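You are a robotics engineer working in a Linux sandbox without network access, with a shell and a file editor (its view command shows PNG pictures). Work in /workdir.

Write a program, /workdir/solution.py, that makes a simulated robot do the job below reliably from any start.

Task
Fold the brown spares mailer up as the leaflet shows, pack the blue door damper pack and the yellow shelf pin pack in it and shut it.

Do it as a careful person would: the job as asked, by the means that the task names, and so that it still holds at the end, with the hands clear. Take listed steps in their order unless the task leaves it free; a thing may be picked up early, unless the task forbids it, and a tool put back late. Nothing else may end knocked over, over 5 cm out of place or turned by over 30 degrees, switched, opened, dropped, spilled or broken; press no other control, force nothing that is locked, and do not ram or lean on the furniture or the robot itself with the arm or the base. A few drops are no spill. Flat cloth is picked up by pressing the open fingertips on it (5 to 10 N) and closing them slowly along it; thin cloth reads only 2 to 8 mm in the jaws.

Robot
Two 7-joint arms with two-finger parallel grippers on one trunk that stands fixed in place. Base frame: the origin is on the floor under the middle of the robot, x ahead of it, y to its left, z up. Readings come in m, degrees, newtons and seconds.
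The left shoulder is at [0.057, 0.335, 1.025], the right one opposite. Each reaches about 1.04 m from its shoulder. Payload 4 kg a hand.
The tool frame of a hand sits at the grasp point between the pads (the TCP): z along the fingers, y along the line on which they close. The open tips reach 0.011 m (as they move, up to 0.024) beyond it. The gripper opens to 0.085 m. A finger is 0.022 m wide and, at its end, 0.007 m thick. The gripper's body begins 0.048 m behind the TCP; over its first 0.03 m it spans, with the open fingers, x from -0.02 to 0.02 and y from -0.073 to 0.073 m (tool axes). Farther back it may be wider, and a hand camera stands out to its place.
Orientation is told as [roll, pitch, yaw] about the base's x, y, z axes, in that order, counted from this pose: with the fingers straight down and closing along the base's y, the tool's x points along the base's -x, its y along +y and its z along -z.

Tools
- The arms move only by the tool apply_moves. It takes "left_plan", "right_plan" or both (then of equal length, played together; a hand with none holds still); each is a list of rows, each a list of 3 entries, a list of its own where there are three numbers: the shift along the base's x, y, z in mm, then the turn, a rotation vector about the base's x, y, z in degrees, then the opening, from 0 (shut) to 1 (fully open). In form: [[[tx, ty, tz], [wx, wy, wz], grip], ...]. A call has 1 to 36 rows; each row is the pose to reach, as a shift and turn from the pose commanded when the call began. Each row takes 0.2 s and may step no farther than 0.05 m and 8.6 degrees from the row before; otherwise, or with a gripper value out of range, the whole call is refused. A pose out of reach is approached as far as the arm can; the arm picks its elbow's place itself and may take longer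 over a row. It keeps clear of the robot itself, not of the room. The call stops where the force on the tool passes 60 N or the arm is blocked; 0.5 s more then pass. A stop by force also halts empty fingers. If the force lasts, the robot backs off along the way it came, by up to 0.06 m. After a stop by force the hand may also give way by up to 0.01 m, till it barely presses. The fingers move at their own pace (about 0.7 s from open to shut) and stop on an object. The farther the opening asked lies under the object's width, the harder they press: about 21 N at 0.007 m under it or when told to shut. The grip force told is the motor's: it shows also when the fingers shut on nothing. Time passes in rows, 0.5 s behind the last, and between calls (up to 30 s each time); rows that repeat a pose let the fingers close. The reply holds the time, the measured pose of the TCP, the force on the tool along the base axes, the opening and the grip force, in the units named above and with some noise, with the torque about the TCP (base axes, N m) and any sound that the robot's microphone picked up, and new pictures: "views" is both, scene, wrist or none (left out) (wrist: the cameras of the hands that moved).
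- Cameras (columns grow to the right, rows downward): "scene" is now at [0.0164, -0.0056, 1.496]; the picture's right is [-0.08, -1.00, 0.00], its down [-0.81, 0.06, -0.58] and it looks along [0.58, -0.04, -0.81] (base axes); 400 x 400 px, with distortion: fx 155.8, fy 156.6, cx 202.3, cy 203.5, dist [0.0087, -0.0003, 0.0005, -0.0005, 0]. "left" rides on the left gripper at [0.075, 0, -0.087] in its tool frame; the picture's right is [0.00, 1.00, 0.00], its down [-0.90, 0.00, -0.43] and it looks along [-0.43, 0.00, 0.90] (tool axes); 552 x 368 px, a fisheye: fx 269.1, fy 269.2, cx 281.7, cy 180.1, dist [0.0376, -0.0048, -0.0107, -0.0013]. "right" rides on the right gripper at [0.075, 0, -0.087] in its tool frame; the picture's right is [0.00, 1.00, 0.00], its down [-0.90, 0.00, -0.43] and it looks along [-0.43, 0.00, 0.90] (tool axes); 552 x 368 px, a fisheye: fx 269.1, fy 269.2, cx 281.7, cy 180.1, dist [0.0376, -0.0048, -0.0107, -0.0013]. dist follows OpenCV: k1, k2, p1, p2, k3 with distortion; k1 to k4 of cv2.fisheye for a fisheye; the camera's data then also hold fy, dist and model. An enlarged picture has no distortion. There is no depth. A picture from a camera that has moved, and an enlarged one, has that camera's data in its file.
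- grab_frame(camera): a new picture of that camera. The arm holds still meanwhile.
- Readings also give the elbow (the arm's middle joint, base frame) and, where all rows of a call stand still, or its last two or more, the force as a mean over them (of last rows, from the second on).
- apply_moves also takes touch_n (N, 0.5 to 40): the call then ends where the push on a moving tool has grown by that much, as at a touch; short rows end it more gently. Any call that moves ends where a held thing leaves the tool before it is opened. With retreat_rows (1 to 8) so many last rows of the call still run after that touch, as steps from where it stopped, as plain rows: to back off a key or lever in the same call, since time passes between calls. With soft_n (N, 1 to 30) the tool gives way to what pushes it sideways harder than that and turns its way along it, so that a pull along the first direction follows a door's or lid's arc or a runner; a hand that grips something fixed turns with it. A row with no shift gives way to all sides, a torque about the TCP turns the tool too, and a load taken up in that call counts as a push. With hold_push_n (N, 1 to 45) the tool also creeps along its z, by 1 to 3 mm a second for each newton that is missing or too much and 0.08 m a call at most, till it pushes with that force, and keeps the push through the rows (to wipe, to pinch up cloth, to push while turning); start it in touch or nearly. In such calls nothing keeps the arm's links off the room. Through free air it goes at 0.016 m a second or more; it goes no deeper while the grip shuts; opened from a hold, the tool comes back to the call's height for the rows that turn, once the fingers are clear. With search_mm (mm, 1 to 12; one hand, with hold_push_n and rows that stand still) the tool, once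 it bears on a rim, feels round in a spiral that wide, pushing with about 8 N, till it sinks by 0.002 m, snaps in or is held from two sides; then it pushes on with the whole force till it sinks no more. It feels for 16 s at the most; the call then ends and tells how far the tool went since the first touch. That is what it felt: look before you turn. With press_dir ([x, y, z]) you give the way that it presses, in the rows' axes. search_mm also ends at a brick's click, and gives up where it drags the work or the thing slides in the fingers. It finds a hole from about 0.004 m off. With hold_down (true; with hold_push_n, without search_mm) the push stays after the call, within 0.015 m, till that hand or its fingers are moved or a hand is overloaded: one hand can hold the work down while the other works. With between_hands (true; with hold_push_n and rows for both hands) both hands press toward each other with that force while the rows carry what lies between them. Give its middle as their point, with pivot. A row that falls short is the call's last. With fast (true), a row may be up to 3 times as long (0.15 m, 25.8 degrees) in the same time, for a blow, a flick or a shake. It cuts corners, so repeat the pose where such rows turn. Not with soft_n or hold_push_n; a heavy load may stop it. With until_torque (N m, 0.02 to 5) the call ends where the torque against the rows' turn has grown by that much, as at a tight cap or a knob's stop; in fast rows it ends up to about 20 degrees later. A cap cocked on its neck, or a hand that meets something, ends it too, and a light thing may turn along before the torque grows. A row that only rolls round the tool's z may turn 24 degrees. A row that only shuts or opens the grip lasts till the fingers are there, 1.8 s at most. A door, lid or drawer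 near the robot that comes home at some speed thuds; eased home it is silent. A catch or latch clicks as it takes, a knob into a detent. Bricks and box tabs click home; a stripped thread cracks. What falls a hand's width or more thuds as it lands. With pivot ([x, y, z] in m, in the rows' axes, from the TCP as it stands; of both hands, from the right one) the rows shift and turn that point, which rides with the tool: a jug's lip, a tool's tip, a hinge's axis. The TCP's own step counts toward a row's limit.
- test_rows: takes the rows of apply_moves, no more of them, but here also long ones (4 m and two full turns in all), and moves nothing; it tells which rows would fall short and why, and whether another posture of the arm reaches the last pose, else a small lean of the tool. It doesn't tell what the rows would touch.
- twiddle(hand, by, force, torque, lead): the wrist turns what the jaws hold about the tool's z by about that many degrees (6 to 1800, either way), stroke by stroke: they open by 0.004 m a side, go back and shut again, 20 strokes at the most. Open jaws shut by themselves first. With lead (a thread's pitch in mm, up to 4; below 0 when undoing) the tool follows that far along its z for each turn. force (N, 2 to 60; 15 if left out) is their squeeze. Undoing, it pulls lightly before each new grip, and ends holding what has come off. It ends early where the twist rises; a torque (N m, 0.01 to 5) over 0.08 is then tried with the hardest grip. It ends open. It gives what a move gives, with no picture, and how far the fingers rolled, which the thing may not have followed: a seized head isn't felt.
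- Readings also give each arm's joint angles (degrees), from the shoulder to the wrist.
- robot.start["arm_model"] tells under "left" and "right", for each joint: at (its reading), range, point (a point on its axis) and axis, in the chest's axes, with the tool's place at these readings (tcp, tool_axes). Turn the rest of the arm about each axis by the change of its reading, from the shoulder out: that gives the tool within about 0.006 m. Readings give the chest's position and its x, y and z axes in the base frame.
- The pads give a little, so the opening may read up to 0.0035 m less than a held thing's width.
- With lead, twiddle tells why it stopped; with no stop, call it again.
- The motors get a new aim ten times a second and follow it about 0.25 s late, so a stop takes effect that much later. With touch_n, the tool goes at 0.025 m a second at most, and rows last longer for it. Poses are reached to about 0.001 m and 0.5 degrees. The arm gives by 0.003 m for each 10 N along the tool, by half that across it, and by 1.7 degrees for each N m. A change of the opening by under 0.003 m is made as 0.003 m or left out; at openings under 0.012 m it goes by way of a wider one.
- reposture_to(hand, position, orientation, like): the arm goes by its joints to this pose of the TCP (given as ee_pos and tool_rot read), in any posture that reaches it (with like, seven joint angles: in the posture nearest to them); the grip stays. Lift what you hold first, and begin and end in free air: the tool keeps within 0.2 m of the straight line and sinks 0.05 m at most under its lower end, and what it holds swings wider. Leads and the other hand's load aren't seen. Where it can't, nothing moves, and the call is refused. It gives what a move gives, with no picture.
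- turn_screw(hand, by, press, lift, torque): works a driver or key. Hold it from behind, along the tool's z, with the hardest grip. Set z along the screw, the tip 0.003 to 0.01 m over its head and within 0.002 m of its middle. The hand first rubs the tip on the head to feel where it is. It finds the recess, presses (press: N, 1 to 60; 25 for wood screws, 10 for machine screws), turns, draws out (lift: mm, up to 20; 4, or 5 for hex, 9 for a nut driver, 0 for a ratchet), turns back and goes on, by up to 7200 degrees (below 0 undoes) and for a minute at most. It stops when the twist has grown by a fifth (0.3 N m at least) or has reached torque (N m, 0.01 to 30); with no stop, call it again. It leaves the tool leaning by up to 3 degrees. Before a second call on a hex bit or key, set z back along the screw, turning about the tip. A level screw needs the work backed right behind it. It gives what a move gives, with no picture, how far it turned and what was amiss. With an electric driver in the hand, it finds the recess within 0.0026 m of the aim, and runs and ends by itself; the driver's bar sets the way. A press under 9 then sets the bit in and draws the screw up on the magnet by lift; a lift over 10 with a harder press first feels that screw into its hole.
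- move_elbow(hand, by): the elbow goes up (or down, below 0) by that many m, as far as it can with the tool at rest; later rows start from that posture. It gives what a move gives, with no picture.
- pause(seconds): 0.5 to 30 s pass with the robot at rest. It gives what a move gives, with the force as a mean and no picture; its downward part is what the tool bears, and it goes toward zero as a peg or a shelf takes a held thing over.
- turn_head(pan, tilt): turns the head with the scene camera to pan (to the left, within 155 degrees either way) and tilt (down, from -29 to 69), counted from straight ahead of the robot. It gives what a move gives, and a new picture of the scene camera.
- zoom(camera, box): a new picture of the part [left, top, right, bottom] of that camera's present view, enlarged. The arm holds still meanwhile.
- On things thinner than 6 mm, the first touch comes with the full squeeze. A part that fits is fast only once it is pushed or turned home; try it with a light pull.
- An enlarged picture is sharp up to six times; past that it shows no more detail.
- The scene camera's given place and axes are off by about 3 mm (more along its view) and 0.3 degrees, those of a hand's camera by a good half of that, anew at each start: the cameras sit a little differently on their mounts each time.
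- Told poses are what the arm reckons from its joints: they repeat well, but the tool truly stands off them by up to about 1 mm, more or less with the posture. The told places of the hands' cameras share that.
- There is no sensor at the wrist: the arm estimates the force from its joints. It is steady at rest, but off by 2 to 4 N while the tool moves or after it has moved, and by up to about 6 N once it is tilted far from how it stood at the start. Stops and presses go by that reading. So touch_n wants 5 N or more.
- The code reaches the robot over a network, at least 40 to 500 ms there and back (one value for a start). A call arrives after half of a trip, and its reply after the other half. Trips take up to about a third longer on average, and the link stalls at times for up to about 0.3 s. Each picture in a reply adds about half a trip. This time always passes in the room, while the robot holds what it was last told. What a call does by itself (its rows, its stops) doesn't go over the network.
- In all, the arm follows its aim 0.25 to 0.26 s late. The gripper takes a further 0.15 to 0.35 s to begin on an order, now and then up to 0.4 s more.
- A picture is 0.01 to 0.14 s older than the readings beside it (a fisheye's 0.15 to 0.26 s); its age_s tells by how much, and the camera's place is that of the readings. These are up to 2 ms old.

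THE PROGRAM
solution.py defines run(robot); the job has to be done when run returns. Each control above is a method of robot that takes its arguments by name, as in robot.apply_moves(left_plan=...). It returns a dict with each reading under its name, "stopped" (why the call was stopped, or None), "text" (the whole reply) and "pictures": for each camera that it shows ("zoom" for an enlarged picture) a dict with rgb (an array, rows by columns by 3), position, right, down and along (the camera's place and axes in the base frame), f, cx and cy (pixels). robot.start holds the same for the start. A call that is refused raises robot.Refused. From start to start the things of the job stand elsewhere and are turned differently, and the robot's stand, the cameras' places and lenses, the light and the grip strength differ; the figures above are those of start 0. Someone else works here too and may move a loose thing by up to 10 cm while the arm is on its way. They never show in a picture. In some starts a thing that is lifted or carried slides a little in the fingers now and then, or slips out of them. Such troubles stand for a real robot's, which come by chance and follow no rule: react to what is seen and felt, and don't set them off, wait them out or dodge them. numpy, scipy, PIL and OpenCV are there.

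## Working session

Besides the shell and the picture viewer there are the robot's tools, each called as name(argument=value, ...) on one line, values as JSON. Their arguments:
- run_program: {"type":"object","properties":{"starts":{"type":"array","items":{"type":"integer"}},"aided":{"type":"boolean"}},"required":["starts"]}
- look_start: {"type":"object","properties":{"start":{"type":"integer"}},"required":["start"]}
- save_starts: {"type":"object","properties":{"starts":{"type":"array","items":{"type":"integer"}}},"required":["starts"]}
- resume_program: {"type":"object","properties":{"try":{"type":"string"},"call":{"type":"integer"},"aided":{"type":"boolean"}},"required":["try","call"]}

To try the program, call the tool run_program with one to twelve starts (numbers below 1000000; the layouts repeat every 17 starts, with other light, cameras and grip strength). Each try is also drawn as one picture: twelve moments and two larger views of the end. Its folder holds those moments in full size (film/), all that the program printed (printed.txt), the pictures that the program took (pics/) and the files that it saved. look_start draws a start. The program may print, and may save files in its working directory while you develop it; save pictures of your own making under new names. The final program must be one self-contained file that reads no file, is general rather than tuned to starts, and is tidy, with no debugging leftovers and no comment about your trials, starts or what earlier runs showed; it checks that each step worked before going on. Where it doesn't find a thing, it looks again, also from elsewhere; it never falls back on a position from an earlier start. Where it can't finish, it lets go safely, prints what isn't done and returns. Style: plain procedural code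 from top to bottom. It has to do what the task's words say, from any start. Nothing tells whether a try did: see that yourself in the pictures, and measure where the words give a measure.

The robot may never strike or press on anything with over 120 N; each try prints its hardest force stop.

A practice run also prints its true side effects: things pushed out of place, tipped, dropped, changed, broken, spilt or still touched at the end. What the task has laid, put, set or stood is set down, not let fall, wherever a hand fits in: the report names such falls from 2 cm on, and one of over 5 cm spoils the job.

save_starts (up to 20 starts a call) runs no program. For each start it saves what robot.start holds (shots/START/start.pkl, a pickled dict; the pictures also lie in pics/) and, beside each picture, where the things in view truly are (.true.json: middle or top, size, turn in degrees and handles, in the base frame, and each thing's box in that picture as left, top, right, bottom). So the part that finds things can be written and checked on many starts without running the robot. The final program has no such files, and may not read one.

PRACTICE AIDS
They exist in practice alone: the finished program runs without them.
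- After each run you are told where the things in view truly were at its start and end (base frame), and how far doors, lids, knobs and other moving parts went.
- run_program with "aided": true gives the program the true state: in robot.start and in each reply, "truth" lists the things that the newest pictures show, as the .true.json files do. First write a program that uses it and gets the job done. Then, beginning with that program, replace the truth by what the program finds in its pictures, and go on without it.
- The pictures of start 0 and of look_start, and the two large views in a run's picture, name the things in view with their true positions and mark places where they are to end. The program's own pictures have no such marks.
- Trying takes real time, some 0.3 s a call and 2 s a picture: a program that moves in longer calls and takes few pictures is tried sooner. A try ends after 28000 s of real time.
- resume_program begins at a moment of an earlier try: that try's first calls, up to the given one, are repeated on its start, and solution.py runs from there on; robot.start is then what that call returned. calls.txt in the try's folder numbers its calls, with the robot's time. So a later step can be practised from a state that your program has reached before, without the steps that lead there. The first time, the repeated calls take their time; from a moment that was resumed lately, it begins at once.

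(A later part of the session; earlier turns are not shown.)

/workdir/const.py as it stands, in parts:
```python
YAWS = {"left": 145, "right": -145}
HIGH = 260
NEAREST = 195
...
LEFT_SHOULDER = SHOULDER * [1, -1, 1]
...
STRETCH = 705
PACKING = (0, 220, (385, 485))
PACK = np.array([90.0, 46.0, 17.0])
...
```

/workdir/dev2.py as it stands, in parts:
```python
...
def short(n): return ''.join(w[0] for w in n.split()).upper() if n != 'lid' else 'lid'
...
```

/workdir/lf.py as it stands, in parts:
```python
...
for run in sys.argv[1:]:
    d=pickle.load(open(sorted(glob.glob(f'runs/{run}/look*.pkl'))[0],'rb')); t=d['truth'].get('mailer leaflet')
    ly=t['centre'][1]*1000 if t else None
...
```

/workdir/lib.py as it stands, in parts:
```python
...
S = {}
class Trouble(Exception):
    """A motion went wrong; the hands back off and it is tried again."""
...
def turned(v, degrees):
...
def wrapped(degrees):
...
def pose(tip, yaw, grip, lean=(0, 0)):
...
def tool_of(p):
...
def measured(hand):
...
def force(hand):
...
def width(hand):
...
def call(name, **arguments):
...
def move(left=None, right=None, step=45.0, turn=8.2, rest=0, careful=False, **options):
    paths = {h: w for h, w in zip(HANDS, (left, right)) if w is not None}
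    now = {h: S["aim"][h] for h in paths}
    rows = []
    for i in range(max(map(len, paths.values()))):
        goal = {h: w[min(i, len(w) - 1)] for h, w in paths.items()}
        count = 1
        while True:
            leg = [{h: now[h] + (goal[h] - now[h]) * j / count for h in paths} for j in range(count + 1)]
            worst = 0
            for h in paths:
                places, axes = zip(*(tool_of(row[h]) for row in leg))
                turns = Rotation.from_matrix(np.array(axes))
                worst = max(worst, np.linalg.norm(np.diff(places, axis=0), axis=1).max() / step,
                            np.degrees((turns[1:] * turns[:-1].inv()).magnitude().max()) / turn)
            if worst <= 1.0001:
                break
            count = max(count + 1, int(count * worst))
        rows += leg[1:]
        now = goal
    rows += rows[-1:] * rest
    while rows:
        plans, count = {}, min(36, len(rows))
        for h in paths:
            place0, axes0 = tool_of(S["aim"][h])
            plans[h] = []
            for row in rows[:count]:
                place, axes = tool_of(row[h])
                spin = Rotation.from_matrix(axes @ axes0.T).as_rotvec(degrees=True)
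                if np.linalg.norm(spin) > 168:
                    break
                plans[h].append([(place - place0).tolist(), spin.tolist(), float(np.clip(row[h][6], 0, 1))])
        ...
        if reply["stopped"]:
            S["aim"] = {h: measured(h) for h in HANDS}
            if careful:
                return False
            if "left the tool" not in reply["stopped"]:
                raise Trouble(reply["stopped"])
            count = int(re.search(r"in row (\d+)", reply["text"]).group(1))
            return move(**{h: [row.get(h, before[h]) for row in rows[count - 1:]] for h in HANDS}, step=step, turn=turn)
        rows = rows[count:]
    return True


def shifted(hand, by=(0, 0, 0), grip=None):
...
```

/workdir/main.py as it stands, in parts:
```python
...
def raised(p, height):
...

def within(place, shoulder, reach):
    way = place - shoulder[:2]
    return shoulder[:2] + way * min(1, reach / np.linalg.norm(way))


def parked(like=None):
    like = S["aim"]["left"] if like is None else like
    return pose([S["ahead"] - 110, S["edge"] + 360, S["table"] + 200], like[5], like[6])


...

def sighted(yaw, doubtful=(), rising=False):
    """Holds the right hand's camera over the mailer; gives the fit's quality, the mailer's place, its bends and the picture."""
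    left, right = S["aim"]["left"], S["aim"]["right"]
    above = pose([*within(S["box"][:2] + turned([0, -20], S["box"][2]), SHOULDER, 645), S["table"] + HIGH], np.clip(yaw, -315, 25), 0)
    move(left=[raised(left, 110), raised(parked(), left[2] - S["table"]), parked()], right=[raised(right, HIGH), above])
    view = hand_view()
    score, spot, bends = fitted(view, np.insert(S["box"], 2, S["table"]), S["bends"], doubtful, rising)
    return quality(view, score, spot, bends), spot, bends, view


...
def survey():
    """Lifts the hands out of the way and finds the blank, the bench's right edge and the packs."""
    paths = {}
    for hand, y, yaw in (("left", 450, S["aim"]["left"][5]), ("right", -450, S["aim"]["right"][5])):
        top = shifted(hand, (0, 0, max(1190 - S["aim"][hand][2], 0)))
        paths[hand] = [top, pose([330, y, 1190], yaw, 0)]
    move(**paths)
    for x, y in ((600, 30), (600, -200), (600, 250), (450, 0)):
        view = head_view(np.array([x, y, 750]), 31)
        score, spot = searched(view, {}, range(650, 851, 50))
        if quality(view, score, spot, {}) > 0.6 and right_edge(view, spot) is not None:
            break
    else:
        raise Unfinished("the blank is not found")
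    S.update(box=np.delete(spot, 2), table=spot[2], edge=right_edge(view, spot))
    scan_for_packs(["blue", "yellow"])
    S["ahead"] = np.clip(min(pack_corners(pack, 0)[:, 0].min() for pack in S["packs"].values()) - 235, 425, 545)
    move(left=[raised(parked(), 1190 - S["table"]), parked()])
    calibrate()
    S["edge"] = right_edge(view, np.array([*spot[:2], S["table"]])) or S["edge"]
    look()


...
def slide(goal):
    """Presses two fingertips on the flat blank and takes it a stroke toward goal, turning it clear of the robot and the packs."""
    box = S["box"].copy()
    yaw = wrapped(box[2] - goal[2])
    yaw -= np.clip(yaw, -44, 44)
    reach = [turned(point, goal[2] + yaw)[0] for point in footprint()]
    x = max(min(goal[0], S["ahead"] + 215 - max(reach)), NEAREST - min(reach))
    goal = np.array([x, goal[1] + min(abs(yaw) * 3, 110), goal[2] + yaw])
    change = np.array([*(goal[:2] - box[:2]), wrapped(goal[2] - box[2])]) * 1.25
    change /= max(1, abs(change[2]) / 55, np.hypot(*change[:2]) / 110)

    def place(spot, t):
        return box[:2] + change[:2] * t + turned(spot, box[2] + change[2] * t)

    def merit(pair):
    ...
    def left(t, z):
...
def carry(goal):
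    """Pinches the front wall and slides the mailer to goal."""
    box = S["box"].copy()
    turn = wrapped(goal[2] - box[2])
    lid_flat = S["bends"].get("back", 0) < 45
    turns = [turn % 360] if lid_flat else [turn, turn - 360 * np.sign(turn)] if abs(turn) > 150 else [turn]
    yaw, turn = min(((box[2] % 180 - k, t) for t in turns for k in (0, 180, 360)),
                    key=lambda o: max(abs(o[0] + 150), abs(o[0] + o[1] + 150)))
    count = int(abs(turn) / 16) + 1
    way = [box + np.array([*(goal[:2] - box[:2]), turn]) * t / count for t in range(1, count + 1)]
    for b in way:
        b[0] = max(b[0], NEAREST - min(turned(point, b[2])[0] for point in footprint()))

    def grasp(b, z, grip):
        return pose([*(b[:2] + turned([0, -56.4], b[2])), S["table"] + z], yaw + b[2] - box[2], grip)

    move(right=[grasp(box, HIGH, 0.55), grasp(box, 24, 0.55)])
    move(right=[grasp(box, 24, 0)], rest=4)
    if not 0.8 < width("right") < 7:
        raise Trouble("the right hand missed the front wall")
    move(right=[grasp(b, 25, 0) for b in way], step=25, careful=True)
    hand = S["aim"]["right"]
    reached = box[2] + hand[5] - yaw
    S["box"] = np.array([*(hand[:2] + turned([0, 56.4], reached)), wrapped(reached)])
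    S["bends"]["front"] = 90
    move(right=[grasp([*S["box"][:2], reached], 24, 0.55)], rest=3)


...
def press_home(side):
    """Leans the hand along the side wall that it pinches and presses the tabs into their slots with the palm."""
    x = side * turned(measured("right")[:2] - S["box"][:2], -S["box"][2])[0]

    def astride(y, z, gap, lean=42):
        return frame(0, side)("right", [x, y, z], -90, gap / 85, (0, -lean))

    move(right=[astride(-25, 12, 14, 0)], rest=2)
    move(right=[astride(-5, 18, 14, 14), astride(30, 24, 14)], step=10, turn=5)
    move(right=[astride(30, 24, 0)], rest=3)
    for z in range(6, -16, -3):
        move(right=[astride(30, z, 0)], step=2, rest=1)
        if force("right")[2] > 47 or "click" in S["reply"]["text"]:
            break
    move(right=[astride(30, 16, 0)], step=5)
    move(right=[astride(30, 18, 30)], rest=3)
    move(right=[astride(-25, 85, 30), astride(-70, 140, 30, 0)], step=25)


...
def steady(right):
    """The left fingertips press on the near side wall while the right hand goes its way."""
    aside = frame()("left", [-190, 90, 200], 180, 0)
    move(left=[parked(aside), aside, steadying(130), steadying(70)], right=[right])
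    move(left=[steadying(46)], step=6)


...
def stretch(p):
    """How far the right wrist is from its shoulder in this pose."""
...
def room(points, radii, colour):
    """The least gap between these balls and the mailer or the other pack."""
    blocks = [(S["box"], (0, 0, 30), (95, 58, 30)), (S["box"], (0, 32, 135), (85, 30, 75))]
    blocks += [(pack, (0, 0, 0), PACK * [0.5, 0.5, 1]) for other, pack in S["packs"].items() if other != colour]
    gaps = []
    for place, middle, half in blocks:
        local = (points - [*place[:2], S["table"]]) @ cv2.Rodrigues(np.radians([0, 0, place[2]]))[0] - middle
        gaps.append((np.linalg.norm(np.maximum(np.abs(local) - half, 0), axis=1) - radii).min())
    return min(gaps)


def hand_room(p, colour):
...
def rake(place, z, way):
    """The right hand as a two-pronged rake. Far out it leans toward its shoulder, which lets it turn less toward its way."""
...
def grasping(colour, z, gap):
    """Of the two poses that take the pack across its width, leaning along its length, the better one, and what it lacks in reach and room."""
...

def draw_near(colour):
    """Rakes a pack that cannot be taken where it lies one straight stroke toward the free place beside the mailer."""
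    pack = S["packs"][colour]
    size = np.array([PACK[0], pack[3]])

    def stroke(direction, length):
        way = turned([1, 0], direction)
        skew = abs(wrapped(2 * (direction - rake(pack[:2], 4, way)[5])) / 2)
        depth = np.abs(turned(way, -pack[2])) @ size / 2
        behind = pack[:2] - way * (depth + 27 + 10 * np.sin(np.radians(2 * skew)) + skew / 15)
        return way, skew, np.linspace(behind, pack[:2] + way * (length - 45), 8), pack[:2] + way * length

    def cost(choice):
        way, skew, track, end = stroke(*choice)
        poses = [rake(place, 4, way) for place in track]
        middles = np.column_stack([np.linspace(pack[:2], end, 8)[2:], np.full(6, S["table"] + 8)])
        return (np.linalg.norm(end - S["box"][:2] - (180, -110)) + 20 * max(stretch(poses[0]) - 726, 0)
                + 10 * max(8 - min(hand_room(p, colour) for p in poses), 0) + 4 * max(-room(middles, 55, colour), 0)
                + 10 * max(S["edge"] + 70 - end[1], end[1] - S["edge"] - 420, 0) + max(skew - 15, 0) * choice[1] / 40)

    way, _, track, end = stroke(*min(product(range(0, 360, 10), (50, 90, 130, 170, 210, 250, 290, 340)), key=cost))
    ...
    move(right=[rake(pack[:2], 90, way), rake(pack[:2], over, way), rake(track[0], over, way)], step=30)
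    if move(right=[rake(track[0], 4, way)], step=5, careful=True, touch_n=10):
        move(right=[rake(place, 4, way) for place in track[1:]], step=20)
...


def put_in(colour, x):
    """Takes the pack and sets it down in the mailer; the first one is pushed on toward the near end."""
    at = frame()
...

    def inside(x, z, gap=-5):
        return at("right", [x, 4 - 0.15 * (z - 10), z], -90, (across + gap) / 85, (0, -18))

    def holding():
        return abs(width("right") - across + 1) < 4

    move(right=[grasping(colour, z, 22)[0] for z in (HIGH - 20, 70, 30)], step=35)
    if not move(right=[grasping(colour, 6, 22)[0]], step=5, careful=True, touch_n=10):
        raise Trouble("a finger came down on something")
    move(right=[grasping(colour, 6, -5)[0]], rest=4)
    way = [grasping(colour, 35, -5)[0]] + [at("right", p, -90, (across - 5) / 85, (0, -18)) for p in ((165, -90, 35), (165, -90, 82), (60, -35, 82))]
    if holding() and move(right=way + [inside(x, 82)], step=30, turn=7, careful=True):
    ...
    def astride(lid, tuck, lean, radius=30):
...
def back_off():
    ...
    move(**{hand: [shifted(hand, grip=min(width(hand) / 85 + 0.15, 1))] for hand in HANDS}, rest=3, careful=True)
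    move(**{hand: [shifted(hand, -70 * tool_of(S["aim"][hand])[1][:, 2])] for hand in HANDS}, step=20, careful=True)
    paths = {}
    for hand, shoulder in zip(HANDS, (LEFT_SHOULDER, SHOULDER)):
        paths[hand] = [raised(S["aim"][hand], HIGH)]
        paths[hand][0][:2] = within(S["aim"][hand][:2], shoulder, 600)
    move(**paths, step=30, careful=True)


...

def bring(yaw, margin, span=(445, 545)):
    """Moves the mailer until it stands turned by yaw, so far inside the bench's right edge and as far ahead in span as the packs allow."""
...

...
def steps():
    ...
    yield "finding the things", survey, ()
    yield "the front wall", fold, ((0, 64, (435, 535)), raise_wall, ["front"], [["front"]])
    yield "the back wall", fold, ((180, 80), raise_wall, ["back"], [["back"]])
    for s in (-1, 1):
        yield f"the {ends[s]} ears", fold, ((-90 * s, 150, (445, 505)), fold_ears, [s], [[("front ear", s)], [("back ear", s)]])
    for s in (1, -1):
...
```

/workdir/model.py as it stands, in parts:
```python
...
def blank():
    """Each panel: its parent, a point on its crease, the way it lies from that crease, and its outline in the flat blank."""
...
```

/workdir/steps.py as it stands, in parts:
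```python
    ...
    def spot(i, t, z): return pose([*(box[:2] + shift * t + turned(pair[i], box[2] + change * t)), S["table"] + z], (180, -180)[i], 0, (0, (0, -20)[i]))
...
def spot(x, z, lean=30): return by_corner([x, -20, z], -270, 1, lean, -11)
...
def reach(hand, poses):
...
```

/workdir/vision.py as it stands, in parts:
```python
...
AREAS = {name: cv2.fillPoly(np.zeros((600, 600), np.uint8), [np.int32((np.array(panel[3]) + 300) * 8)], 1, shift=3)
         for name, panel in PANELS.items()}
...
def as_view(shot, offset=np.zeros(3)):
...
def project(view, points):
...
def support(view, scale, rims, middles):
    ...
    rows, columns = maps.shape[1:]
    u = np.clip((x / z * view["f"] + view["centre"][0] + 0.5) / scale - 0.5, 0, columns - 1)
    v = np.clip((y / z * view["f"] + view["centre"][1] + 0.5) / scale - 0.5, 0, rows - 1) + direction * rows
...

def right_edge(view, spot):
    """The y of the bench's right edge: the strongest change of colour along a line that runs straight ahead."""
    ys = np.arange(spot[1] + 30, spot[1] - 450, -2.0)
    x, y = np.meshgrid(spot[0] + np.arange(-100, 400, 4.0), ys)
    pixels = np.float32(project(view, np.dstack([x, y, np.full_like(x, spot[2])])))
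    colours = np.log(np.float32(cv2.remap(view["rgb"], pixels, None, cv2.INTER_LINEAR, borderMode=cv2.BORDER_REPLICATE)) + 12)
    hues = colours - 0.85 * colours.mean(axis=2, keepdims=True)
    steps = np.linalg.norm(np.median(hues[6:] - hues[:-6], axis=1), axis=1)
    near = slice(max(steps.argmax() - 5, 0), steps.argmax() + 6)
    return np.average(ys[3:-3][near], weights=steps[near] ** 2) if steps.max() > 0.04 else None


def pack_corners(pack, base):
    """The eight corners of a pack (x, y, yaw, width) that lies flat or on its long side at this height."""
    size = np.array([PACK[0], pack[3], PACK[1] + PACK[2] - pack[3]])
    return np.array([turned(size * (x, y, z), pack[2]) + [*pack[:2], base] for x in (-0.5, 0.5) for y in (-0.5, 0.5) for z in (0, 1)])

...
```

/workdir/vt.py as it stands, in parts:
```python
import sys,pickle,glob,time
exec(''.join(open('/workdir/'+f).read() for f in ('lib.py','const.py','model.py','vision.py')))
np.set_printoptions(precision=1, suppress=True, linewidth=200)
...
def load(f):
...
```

```bash
cd /workdir
python3 - <<'E'
m=open('main.py').read()
def rep(a,b):
    global m
    assert m.count(a)==1,(m.count(a),a)
    m=m.replace(a,b)
rep('''    return pose([S["ahead"] - 110, S["edge"] + 360, S["table"] + 200], like[5], like[6])''',
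'''    y = S["edge"] + 360
    return pose([LEFT_SHOULDER[0] + np.sqrt(max(410 ** 2 - (y - LEFT_SHOULDER[1]) ** 2, 300 ** 2)), y, S["table"] + 200], like[5], like[6])''')
rep('''    for hand, y, yaw in (("left", 450, S["aim"]["left"][5]), ("right", -450, S["aim"]["right"][5])):
        top = shifted(hand, (0, 0, max(1190 - S["aim"][hand][2], 0)))
        paths[hand] = [top, pose([330, y, 1190], yaw, 0)]
    move(**paths)
''','''    for hand, y, yaw in (("left", 350, 180), ("right", -350, -60)):
        top = shifted(hand, (0, 0, max(1170 - S["aim"][hand][2], 0)))
        paths[hand] = [top, pose([440, y, 1170], yaw, 0)]
    move(**paths, careful=True)
''')
rep('raised(parked(), 1190 - S["table"])','raised(parked(), 1170 - S["table"])')
rep('''    S["edge"] = right_edge(view, np.array([*spot[:2], S["table"]])) or S["edge"]''','''    S["edge"] = right_edge(view, np.array([*spot[:2], S["table"], spot[3]])) or S["edge"]''')
rep('''    move(left=[raised(left, 110), raised(parked(), left[2] - S["table"]), parked()], right=[raised(right, HIGH), above])
''','''    arrived = move(left=[raised(left, 110), raised(parked(), left[2] - S["table"]), parked()], right=[raised(right, HIGH), above], careful=True)
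    joints = S["reply"]["right_joint angles"]
    if joints[5] < 0 or joints[1] < -20:
        unwind()
        move(right=[above], careful=True)
''')
m=m.replace('arrived = move(left=[raised(left, 110)','move(left=[raised(left, 110)')
rep('''def sighted(''','''def unwind():
    """Takes a right arm whose wrist or shoulder has flipped over back to its usual posture, beside the bench."""
    place = np.array([450, S["edge"] - 150, S["table"] + HIGH + 100]) / 1000
    call("reposture_to", hand="right", position=place.tolist(), orientation=[0, 0, YAWS["right"]], like=[0, 30, -10, 85, 5, 75, 0])
    S["aim"]["right"][5] = YAWS["right"]
    S["aim"]["right"] = measured("right")


def sighted(''')
rep('''x = max(min(goal[0], S["ahead"] + 215 - max(reach)), NEAREST - min(reach))''','''x = max(goal[0] - max(max(reach) - 225, 0), NEAREST - min(reach))''')
rep('''    turns = [turn % 360] if lid_flat else [turn, turn - 360 * np.sign(turn)] if abs(turn) > 150 else [turn]''',
    '''    turns = [turn] if abs(turn) < 150 else [turn % 360] if lid_flat else [turn, turn - 360 * np.sign(turn)]''')
rep('''    move(right=[astride(-25, 85, 30), astride(-70, 140, 30, 0)], step=25)''','''    move(right=[astride(-5, 35, 30, 14), astride(-25, 60, 30, 0), astride(-40, 130, 30, 0)], step=25)''')
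rep('''        if force("right")[2] > 47 or "click" in S["reply"]["text"]:''','''        if force("right")[2] > 45:''')
m=m.replace('[-190, 90, 200]','[-140, 90, 200]')
rep('(0, 64, (435, 535))','(0, 64, (475, 535))')
rep('((180, 80), raise_wall','((180, 92, (480, 545)), raise_wall')
m=m.replace('(445, 505)','(500, 500)')
rep('def bring(yaw, margin, span=(445, 545)):','def bring(yaw, margin, span):')
rep('''    """The least gap between these balls and the mailer or the other pack."""
    blocks = [(S["box"], (0, 0, 30), (95, 58, 30)), (S["box"], (0, 32, 135), (85, 30, 75))]
''','''    """The least gap between these balls and the mailer, the leaflet's shelf, its far leg or the other pack."""
    blocks = [(S["box"], (0, 0, 30), (95, 58, 30)), (S["box"], (0, 32, 135), (85, 30, 75)),
              ((0, S["edge"], 0), (700, 548, 125), (700, 100, 30)), ((0, S["edge"], 0), (980, 556, 50), (100, 100, 50))]
''')
rep('''        paths[hand] = [raised(S["aim"][hand], HIGH)]
        paths[hand][0][:2] = within(S["aim"][hand][:2], shoulder, 600)
''','''        now = S["aim"][hand]
        paths[hand] = [pose([*within(now[:2], shoulder, 600), S["table"] + HIGH], *now[5:])]
''')
a=m.index('def draw_near'); b=m.index('    if move(right=[rake(track[0], 4, way)]')
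m=m[:a]+'''def best_stroke(colour):
    """The straight rake stroke that brings this pack nearest to the free place beside the mailer: its poses, and where the pack ends."""
    pack = S["packs"][colour]
    over = PACK[1] + PACK[2] - pack[3] + 11

    def stroke(direction, length):
        way = turned([1, 0], direction)
        skew = abs(wrapped(2 * (direction - rake(pack[:2], 4, way)[5])) / 2)
        depth = np.abs(turned(way, -pack[2])) @ [PACK[0], pack[3]] / 2
        behind = pack[:2] - way * (depth + 27 + 10 * np.sin(np.radians(2 * skew)) + skew / 15)
        poses = [rake(pack[:2], over, way), rake(behind, over, way)]
        poses += [rake(place, 4, way) for place in np.linspace(behind, pack[:2] + way * (length - 45), 8)]
        end = pack[:2] + way * length
        middles = np.column_stack([np.linspace(pack[:2], end, 8)[2:], np.full(6, S["table"] + 8)])
        cost = (np.linalg.norm(end - S["box"][:2] - (180, -110)) + 20 * max(max(map(stretch, poses[1:3])) - 722, 0)
                + 25 * max(8 - min(hand_room(p, colour) for p in poses), 0) + 4 * max(-room(middles, 55, colour), 0)
                + 10 * max(S["edge"] + 70 - end[1], end[1] - S["edge"] - 420, 0) + max(skew - 15, 0) * length / 40)
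        return cost, poses, end

    return min((stroke(*choice) for choice in product(range(0, 360, 10), (50, 90, 130, 170, 210, 250, 290, 340))), key=lambda s: s[0])[1:]


def draw_near(colour):
    """Rakes a pack that cannot be taken where it lies one stroke nearer."""
    poses, end = best_stroke(colour)
    move(right=[drawn_back(poses[0], 70), *poses[:2]], step=30)
    if move(right=[poses[2]], step=5, careful=True, touch_n=10):
        move(right=poses[3:], step=20)
        S["packs"][colour][:2] = end
        move(right=[shifted("right", (poses[-2] - poses[-1])[:3] * 8 / max(np.linalg.norm((poses[-2] - poses[-1])[:3]), 8))])
    move(right=[shifted("right", (0, 0, 25)), drawn_back(shifted("right", (0, 0, 25)), 70)])


'''+m[m.index('def put_in'):]
rep('''def within(''','''def drawn_back(p, distance):
    return np.array([*(p[:3] - distance * tool_of(p)[1][:, 2]), *p[3:]])


def within(''')
rep('''[shifted(hand, -70 * tool_of(S["aim"][hand])[1][:, 2])]''','''[drawn_back(S["aim"][hand], 70)]''')
rep('''    def inside(x, z, gap=-5):''','''    def inside(x, z, gap=-9):''')
rep('''        return abs(width("right") - across + 1) < 4''','''        return abs(width("right") - across + 1) < 4.5''')
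rep('''    move(right=[grasping(colour, z, 22)[0] for z in (HIGH - 20, 70, 30)], step=35)''','''    approach = [grasping(colour, z, 22)[0] for z in (HIGH - 20, 180, 120, 70, 30)]
    move(right=[p for p in approach[:3] if stretch(p) < STRETCH] + approach[3:], step=35)''')
m=m.replace('grasping(colour, 6, -5)','grasping(colour, 6, -9)').replace('grasping(colour, 35, -5)','grasping(colour, 35, -9)').replace('(across - 5) / 85','(across - 9) / 85')
open('main.py','w').write(m)

c=open('const.py').read().replace('(385, 485)','(440, 485)'); open('const.py','w').write(c)

l=open('lib.py').read()
def repl(a,b):
    global l
    assert l.count(a)==1,a
    l=l.replace(a,b)
repl('''    rows = []
''','''    rows, legs = [], []
''')
repl('''        rows += leg[1:]
        now = goal
    rows += rows[-1:] * rest
''','''        rows += leg[1:]
        legs += [i] * count
        now = goal
    rows += rows[-1:] * rest
    legs += legs[-1:] * rest
''')
repl('''        rows = rows[count:]
''','''        short = re.search(r"out of reach.*?row (\\d+)", reply["text"])
        if short:
            row = min(int(short.group(1)), count) - 1
            S["aim"].update({h: measured(h) if h + " hand out of reach" in reply["text"] else rows[row][h] for h in paths})
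            if legs[row] < legs[-1]:
                return move(**{h: w[legs[row] + 1:] or w[-1:] for h, w in paths.items()}, step=step, turn=turn, rest=rest, careful=careful, **options)
            if max(np.linalg.norm(S["aim"][h][:3] - rows[-1][h][:3]) for h in paths) < 15:
                return True
            if careful:
                return False
            raise Trouble("a pose is out of reach")
        rows, legs = rows[count:], legs[count:]
''')
open('lib.py','w').write(l)

v=open('vision.py').read()
a=v.index('def right_edge'); b=v.index('def pack_corners')
v=v[:a]+'''def right_edge(view, spot):
    """The y of the bench's right edge: the strongest change of colour along a line that runs straight ahead, clear of the blank."""
    ys = np.arange(spot[1] + 30, spot[1] - 450, -2.0)
    x, y = np.meshgrid(spot[0] + np.arange(-200, 500, 4.0), ys)
    pixels = np.float32(project(view, np.dstack([x, y, np.full_like(x, spot[2])])))
    colours = np.log(np.float32(cv2.remap(view["rgb"], pixels, None, cv2.INTER_LINEAR, borderMode=cv2.BORDER_REPLICATE)) + 12)
    hues = colours - 0.85 * colours.mean(axis=2, keepdims=True)
    card = cv2.dilate(np.max(list(AREAS.values()), axis=0), np.ones((25, 25)))
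    u, v = np.clip(np.array(turned_grid(x - spot[0], y - spot[1], -spot[3])) + 300, 0, 599).astype(int)
    hues[card[v, u] > 0] = np.nan
    steps = np.linalg.norm(np.nanmedian(hues[6:] - hues[:-6], axis=1), axis=1)
    near = slice(max(steps.argmax() - 5, 0), steps.argmax() + 6)
    return np.average(ys[3:-3][near], weights=steps[near] ** 2) if steps.max() > 0.04 else None


'''.replace('np.array(turned_grid(x - spot[0], y - spot[1], -spot[3]))','turned([x - spot[0], y - spot[1]], -spot[3])')+v[b:]
v=v.replace('''    u = np.clip((x / z * view["f"]''','''    z = np.maximum(z, 1)
    u = np.clip((x / z * view["f"]''')
open('vision.py','w').write(v)
E
cat > t2.py <<'E'
exec(open('/workdir/vt.py').read())
for f in sorted(glob.glob('runs/03[236]_*/look01.pkl')):
    d=pickle.load(open(f,'rb')); T=d['truth']; m=T['brown spares mailer']
    if 'mailer leaflet' not in T: continue
    v=as_view(d['pics'].get('scene') or d['pics']['zoom']); sp=np.array([m['centre'][0]*1000,m['centre'][1]*1000,730,m['yaw']])
    print(f[5:-11], round(right_edge(v,sp)-(T['mailer leaflet']['centre'][1]*1000-530),1),end='; ')
E
python3 t2.py
cat > t3.py <<'E'
import json,glob,time,sys
exec(''.join(open('/workdir/'+f).read() for f in ('lib.py','const.py','model.py','vision.py','main.py')))
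np.set_printoptions(precision=0,suppress=True)
rng=np.random.default_rng(int(sys.argv[1])); jit=float(sys.argv[2])
for s in range(17):
    T={}
    for f in glob.glob(f'/workdir/shots/{s}/pics/*.true.json'):
        T.update({t['name']:t for t in json.load(open(f))['things']})
    S.update(table=730,edge=T['mailer leaflet']['centre'][1]*1000-532)
    try: S['packs']={c:np.array([*np.array(t['centre'][:2])*1000,t['yaw'],46.]) for c in ('blue','yellow') for n,t in T.items() if n.startswith(c)}
    except Exception as e: print(s,e); continue
    if len(S['packs'])<2: print(s,'missing'); continue
    S['ahead']=np.clip(min(pack_corners(p,0)[:,0].min() for p in S['packs'].values())-235,425,545)
    for p in S['packs'].values():
        p[:2]+=turned([jit*rng.random(),0],360*rng.random()); p[2]+=jit*rng.normal()/3; p[1]=np.clip(p[1],S['edge']+40,S['edge']+415)
    S['box']=np.array([np.interp(S['ahead'],(445,545),PACKING[2]),S['edge']+220,0]); out=f"{s} e{S['edge']:.0f} X{S['box'][0]:.0f}"
    for c in ('blue','yellow'):
        out+=f" | {c[0]}{S['packs'][c][:3]}"
        for k in range(8):
            if grasping(c,6,22)[1]<=0: out+=' ok'; break
            t=time.time(); poses,end=best_stroke(c); S['packs'][c][:2]=end
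            out+=f" >{end}(r{min(hand_room(p,c) for p in poses):.0f} s{max(map(stretch,poses)):.0f})"
        S['packs'][c][:2]=S['box'][:2]
    print(out.replace('.',''))
print(time.time()-t)
E
python3 t3.py 0 0
```

```text
032_start0 -9.6; 032_start1 -2.1; 032_start10 50.5; 032_start11 1.1; 032_start12 53.4; 032_start2 -0.2; 032_start3 -2.9; 032_start4 51.8; 032_start6 -0.7; 032_start7 -3.8; 032_start8 -5.5; 032_start9 -4.5; 033_start18 4.7; 033_start19 -5.8; 033_start20 -6.5; 033_start41 -1.2; 036_start20 -6.5; 036_start21 54.1; 036_start25 -3.7; 036_start26 -0.1; 036_start27 56.7; 036_start34 -10.0; 0 e-297 X464 | b[825 -97  65] >[ 643 -202](r91 s675) ok | y[ 783  115 -158] >[616  85](r7 s664) ok
1 e-198 X485 | b[ 833 -117   18] ok | y[846  63 117] >[654 -98](r59 s678) ok
2 e-246 X463 | b[ 779 -162  175] ok | y[ 853   42 -100] >[ 631 -144](r64 s691) ok
3 e-298 X480 | b[830  78  -4] >[648 -27](r19 s689) >[ 648 -197](r23 s672) ok | y[ 820 -178  151] >[ 650 -178](r79 s666) ok
4 e-198 X440 | b[ 808 -115    9] ok | y[727 120  38] >[602 -97](r23 s667) ok
5 e-248 X474 | b[ 797 -145  -73] >[ 667 -145](r64 s670) ok | y[786  -5  80] >[ 677 -135](r47 s661) ok
6 e-248 X478 | b[915  51 126] >[ 655 -168](r45 s729) ok | y[811 151  -5] >[726 120](r8 s708) >[ 641 -115](r-15 s670) >[ 650 -164](r11 s641) ok
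7 e-99 X457 | b[856 126 -97] >[610  83](r23 s719) >[618 132](r7 s673) >[580 100](r-5 s624) >[533  83](r-7 s676) >[783  83](r-22 s675) >[655  60](r8 s635) ok | y[768 -16 146] >[640   7](r85 s639) >[615  50](r41 s678) >[606   1](r11 s676) ok
8 e-199 X485 | b[ 819 -108 -114] >[652 -78](r73 s666) ok | y[895 111  84] >[904  62](r32 s716) >[694  62](r10 s725) ok
9 e-148 X483 | b[826 -81  34] >[659 -51](r56 s648) ok | y[ 908   29 -155] >[865  54](r145 s714) >[667 -18](r61 s706) ok
10 e-199 X485 | b[ 831  -11 -137] >[684 -96](r67 s651) ok | y[851 165 -56] >[665 -57](r17 s734) ok
11 e-198 X440 | b[767 -45 105] >[ 607 -103](r88 s668) ok | y[730 211 147] >[681 202](r13 s675) >[596  55](r-20 s643) >[571  12](r10 s676) >[571 -78](r-11 s664) ok
12 e-145 X477 | b[812 -92  27] ok | y[820  95 -14] >[659 -40](r65 s683) ok
13 e-249 X485 | b[ 873 -168   60] >[ 666 -132](r86 s670) ok | y[896  28 142] >[ 674 -158](r72 s708) ok
14 e-249 X485 | b[837 -28 -88] >[ 655 -133](r71 s676) ok | y[885 136   2] >[935 136](r43 s693) >[985 136](r42 s736) >[1035  136](r41 s780) >[1082  153](r42 s825) >[1129  170](r26 s875) >[1179  170](r9 s924) >[1229  170](r8 s969) >[1279  170](r8 s1015)
15 e-199 X471 | b[798 -58 166] >[631 -88](r75 s669) >[680 -79](r14 s630) >[633 -96](r80 s676) ok | y[ 842  105 -152] >[ 656 -117](r58 s711) ok
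16 e-199 X473 | b[810 -31 -29] >[650 -89](r21 s664) >[699 -80](r19 s647) ok | y[802  67 -17] >[667 -94](r48 s655) ok
0.7378139495849609
```

```bash
cd /workdir && cat mk2.sh && wc -l lib.py const.py model.py vision.py main.py && cat const.py lib.py
```

```text
#!/bin/bash
cd /workdir; cat lib.py const.py model.py vision.py main.py "$@" > solution.py; python3 -m py_compile solution.py && echo built
  149 lib.py
   17 const.py
   52 model.py
  242 vision.py
  716 main.py
 1176 total


YAWS = {"left": 145, "right": -145}
HIGH = 260
NEAREST = 195
SHOULDER = np.array([58.0, -335.0, 1025.0])
LEFT_SHOULDER = SHOULDER * [1, -1, 1]
UPPER_ARM, FOREARM, HAND = 421, 314, 309.5
STRETCH = 705
PACKING = (0, 220, (440, 485))
PACK = np.array([90.0, 46.0, 17.0])
SPOTS = [(s * x, y) for s in (-1, 1) for x, y in ((125, 0), (175, 0), (100, -25), (70, -70), (60, 80), (55, 170), (80, 180))] + [
    (0, -35), (0, -70), (0, 150), (0, 200)]
# The angles that a crease can take, then those at which it counts as folded.
CREASE_LIMITS = {"front": (0, 125, 72, 115), "back": (0, 125, 72, 115), "front ear": (-70, 125, 65, 120), "back ear": (-70, 125, 65, 120),
                 "outer": (0, 93, 80, 100), "top": (0, 105, 72, 108), "inner": (0, 105, 81, 108), "wing": (0, 125, 70, 115),
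                 "tuck": (0, 125, 36, 80), "lid": (-20, 95, 84, 100)}
import re
from itertools import permutations, product

import numpy as np
import cv2
from scipy.optimize import least_squares
from scipy.spatial.transform import Rotation

HANDS = ("left", "right")
DOWN = np.diag([-1.0, 1.0, -1.0])
S = {}


class Trouble(Exception):
    """A motion went wrong; the hands back off and it is tried again."""


class Unfinished(Exception):
    """A step cannot be done."""


def turned(v, degrees):
    c, s = np.cos(np.radians(degrees)), np.sin(np.radians(degrees))
    return np.array([c * v[0] - s * v[1], s * v[0] + c * v[1], *v[2:]], float)


def heading(v):
    return np.degrees(np.arctan2(v[1], v[0]))


def wrapped(degrees):
    return (degrees + 180.0) % 360.0 - 180.0


def pose(tip, yaw, grip, lean=(0, 0)):
    return np.array([*tip, *lean, yaw, grip], float)


def tip_length(grip):
    s = np.clip((grip * 42.5 + 7.7) / 57.15, 0, 1)
    return 24 - 25.36 * (0.9909 - np.sqrt(1 - s * s))


def tool_of(p):
    axes = (Rotation.from_rotvec([-p[4], p[3], 0], degrees=True)
            * Rotation.from_euler("z", p[5], degrees=True)).as_matrix() @ DOWN
    return p[:3] - axes[:, 2] * tip_length(p[6]), axes


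def measured(hand):
    reply, aim = S["reply"], S["aim"][hand]
    axes = Rotation.from_euler("xyz", reply[hand + "_tool_rot"], degrees=True).as_matrix() @ DOWN
    back = -axes[:, 2]
    lean = back[:2] * np.degrees(np.arccos(min(back[2], 1))) / max(np.hypot(*back[:2]), 1e-9)
    upright = Rotation.from_rotvec([lean[1], -lean[0], 0], degrees=True).as_matrix() @ axes
    yaw = heading(-upright[:, 0])
    tip = np.array(reply[hand + "_ee_pos"]) * 1000 + axes[:, 2] * tip_length(aim[6])
    return pose(tip, aim[5] + wrapped(yaw - aim[5]), aim[6], lean)


def force(hand):
    return np.array(S["reply"][hand + "_contact_force"])


def width(hand):
    return S["reply"][hand + "_gripper_width"] * 1000


def call(name, **arguments):
    S["reply"] = getattr(S["robot"], name)(**arguments)
    return S["reply"]


def begin(robot):
    S.update(robot=robot, reply=robot.start, aim={}, bends={}, packs={}, offset=np.zeros(3))
    for hand, sign in zip(HANDS, (-1, 1)):
        yaw = sign * (robot.start[hand + "_joint angles"][6] - 145)
        S["aim"][hand] = pose((0, 0, 0), yaw, min(1, width(hand) / 85))
        S["aim"][hand] = measured(hand)


def move(left=None, right=None, step=45.0, turn=8.2, rest=0, careful=False, **options):
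    paths = {h: w for h, w in zip(HANDS, (left, right)) if w is not None}
    now = {h: S["aim"][h] for h in paths}
    rows, legs = [], []
    for i in range(max(map(len, paths.values()))):
        goal = {h: w[min(i, len(w) - 1)] for h, w in paths.items()}
        count = 1
        while True:
            leg = [{h: now[h] + (goal[h] - now[h]) * j / count for h in paths} for j in range(count + 1)]
            worst = 0
            for h in paths:
                places, axes = zip(*(tool_of(row[h]) for row in leg))
                turns = Rotation.from_matrix(np.array(axes))
                worst = max(worst, np.linalg.norm(np.diff(places, axis=0), axis=1).max() / step,
                            np.degrees((turns[1:] * turns[:-1].inv()).magnitude().max()) / turn)
            if worst <= 1.0001:
                break
            count = max(count + 1, int(count * worst))
        rows += leg[1:]
        legs += [i] * count
        now = goal
    rows += rows[-1:] * rest
    legs += legs[-1:] * rest
    while rows:
        plans, count = {}, min(36, len(rows))
        for h in paths:
            place0, axes0 = tool_of(S["aim"][h])
            plans[h] = []
            for row in rows[:count]:
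                place, axes = tool_of(row[h])
                spin = Rotation.from_matrix(axes @ axes0.T).as_rotvec(degrees=True)
                if np.linalg.norm(spin) > 168:
                    break
                plans[h].append([(place - place0).tolist(), spin.tolist(), float(np.clip(row[h][6], 0, 1))])
            count = len(plans[h])
        reply = call("apply_moves", **{h + "_plan": plans[h][:count] for h in paths}, **options)
        before = dict(S["aim"])
        S["aim"].update(rows[count - 1])
        if reply["stopped"]:
            S["aim"] = {h: measured(h) for h in HANDS}
            if careful:
                return False
            if "left the tool" not in reply["stopped"]:
                raise Trouble(reply["stopped"])
            count = int(re.search(r"in row (\d+)", reply["text"]).group(1))
            return move(**{h: [row.get(h, before[h]) for row in rows[count - 1:]] for h in HANDS}, step=step, turn=turn)
        short = re.search(r"out of reach.*?row (\d+)", reply["text"])
        if short:
            row = min(int(short.group(1)), count) - 1
            S["aim"].update({h: measured(h) if h + " hand out of reach" in reply["text"] else rows[row][h] for h in paths})
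            if legs[row] < legs[-1]:
                return move(**{h: w[legs[row] + 1:] or w[-1:] for h, w in paths.items()}, step=step, turn=turn, rest=rest, careful=careful, **options)
            if max(np.linalg.norm(S["aim"][h][:3] - rows[-1][h][:3]) for h in paths) < 15:
                return True
            if careful:
                return False
            raise Trouble("a pose is out of reach")
        rows, legs = rows[count:], legs[count:]
    return True


def shifted(hand, by=(0, 0, 0), grip=None):
    p = S["aim"][hand].copy()
    p[:3] += by
    if grip is not None:
        p[2] -= tip_length(grip) - tip_length(p[6])
        p[6] = grip
    return p
```

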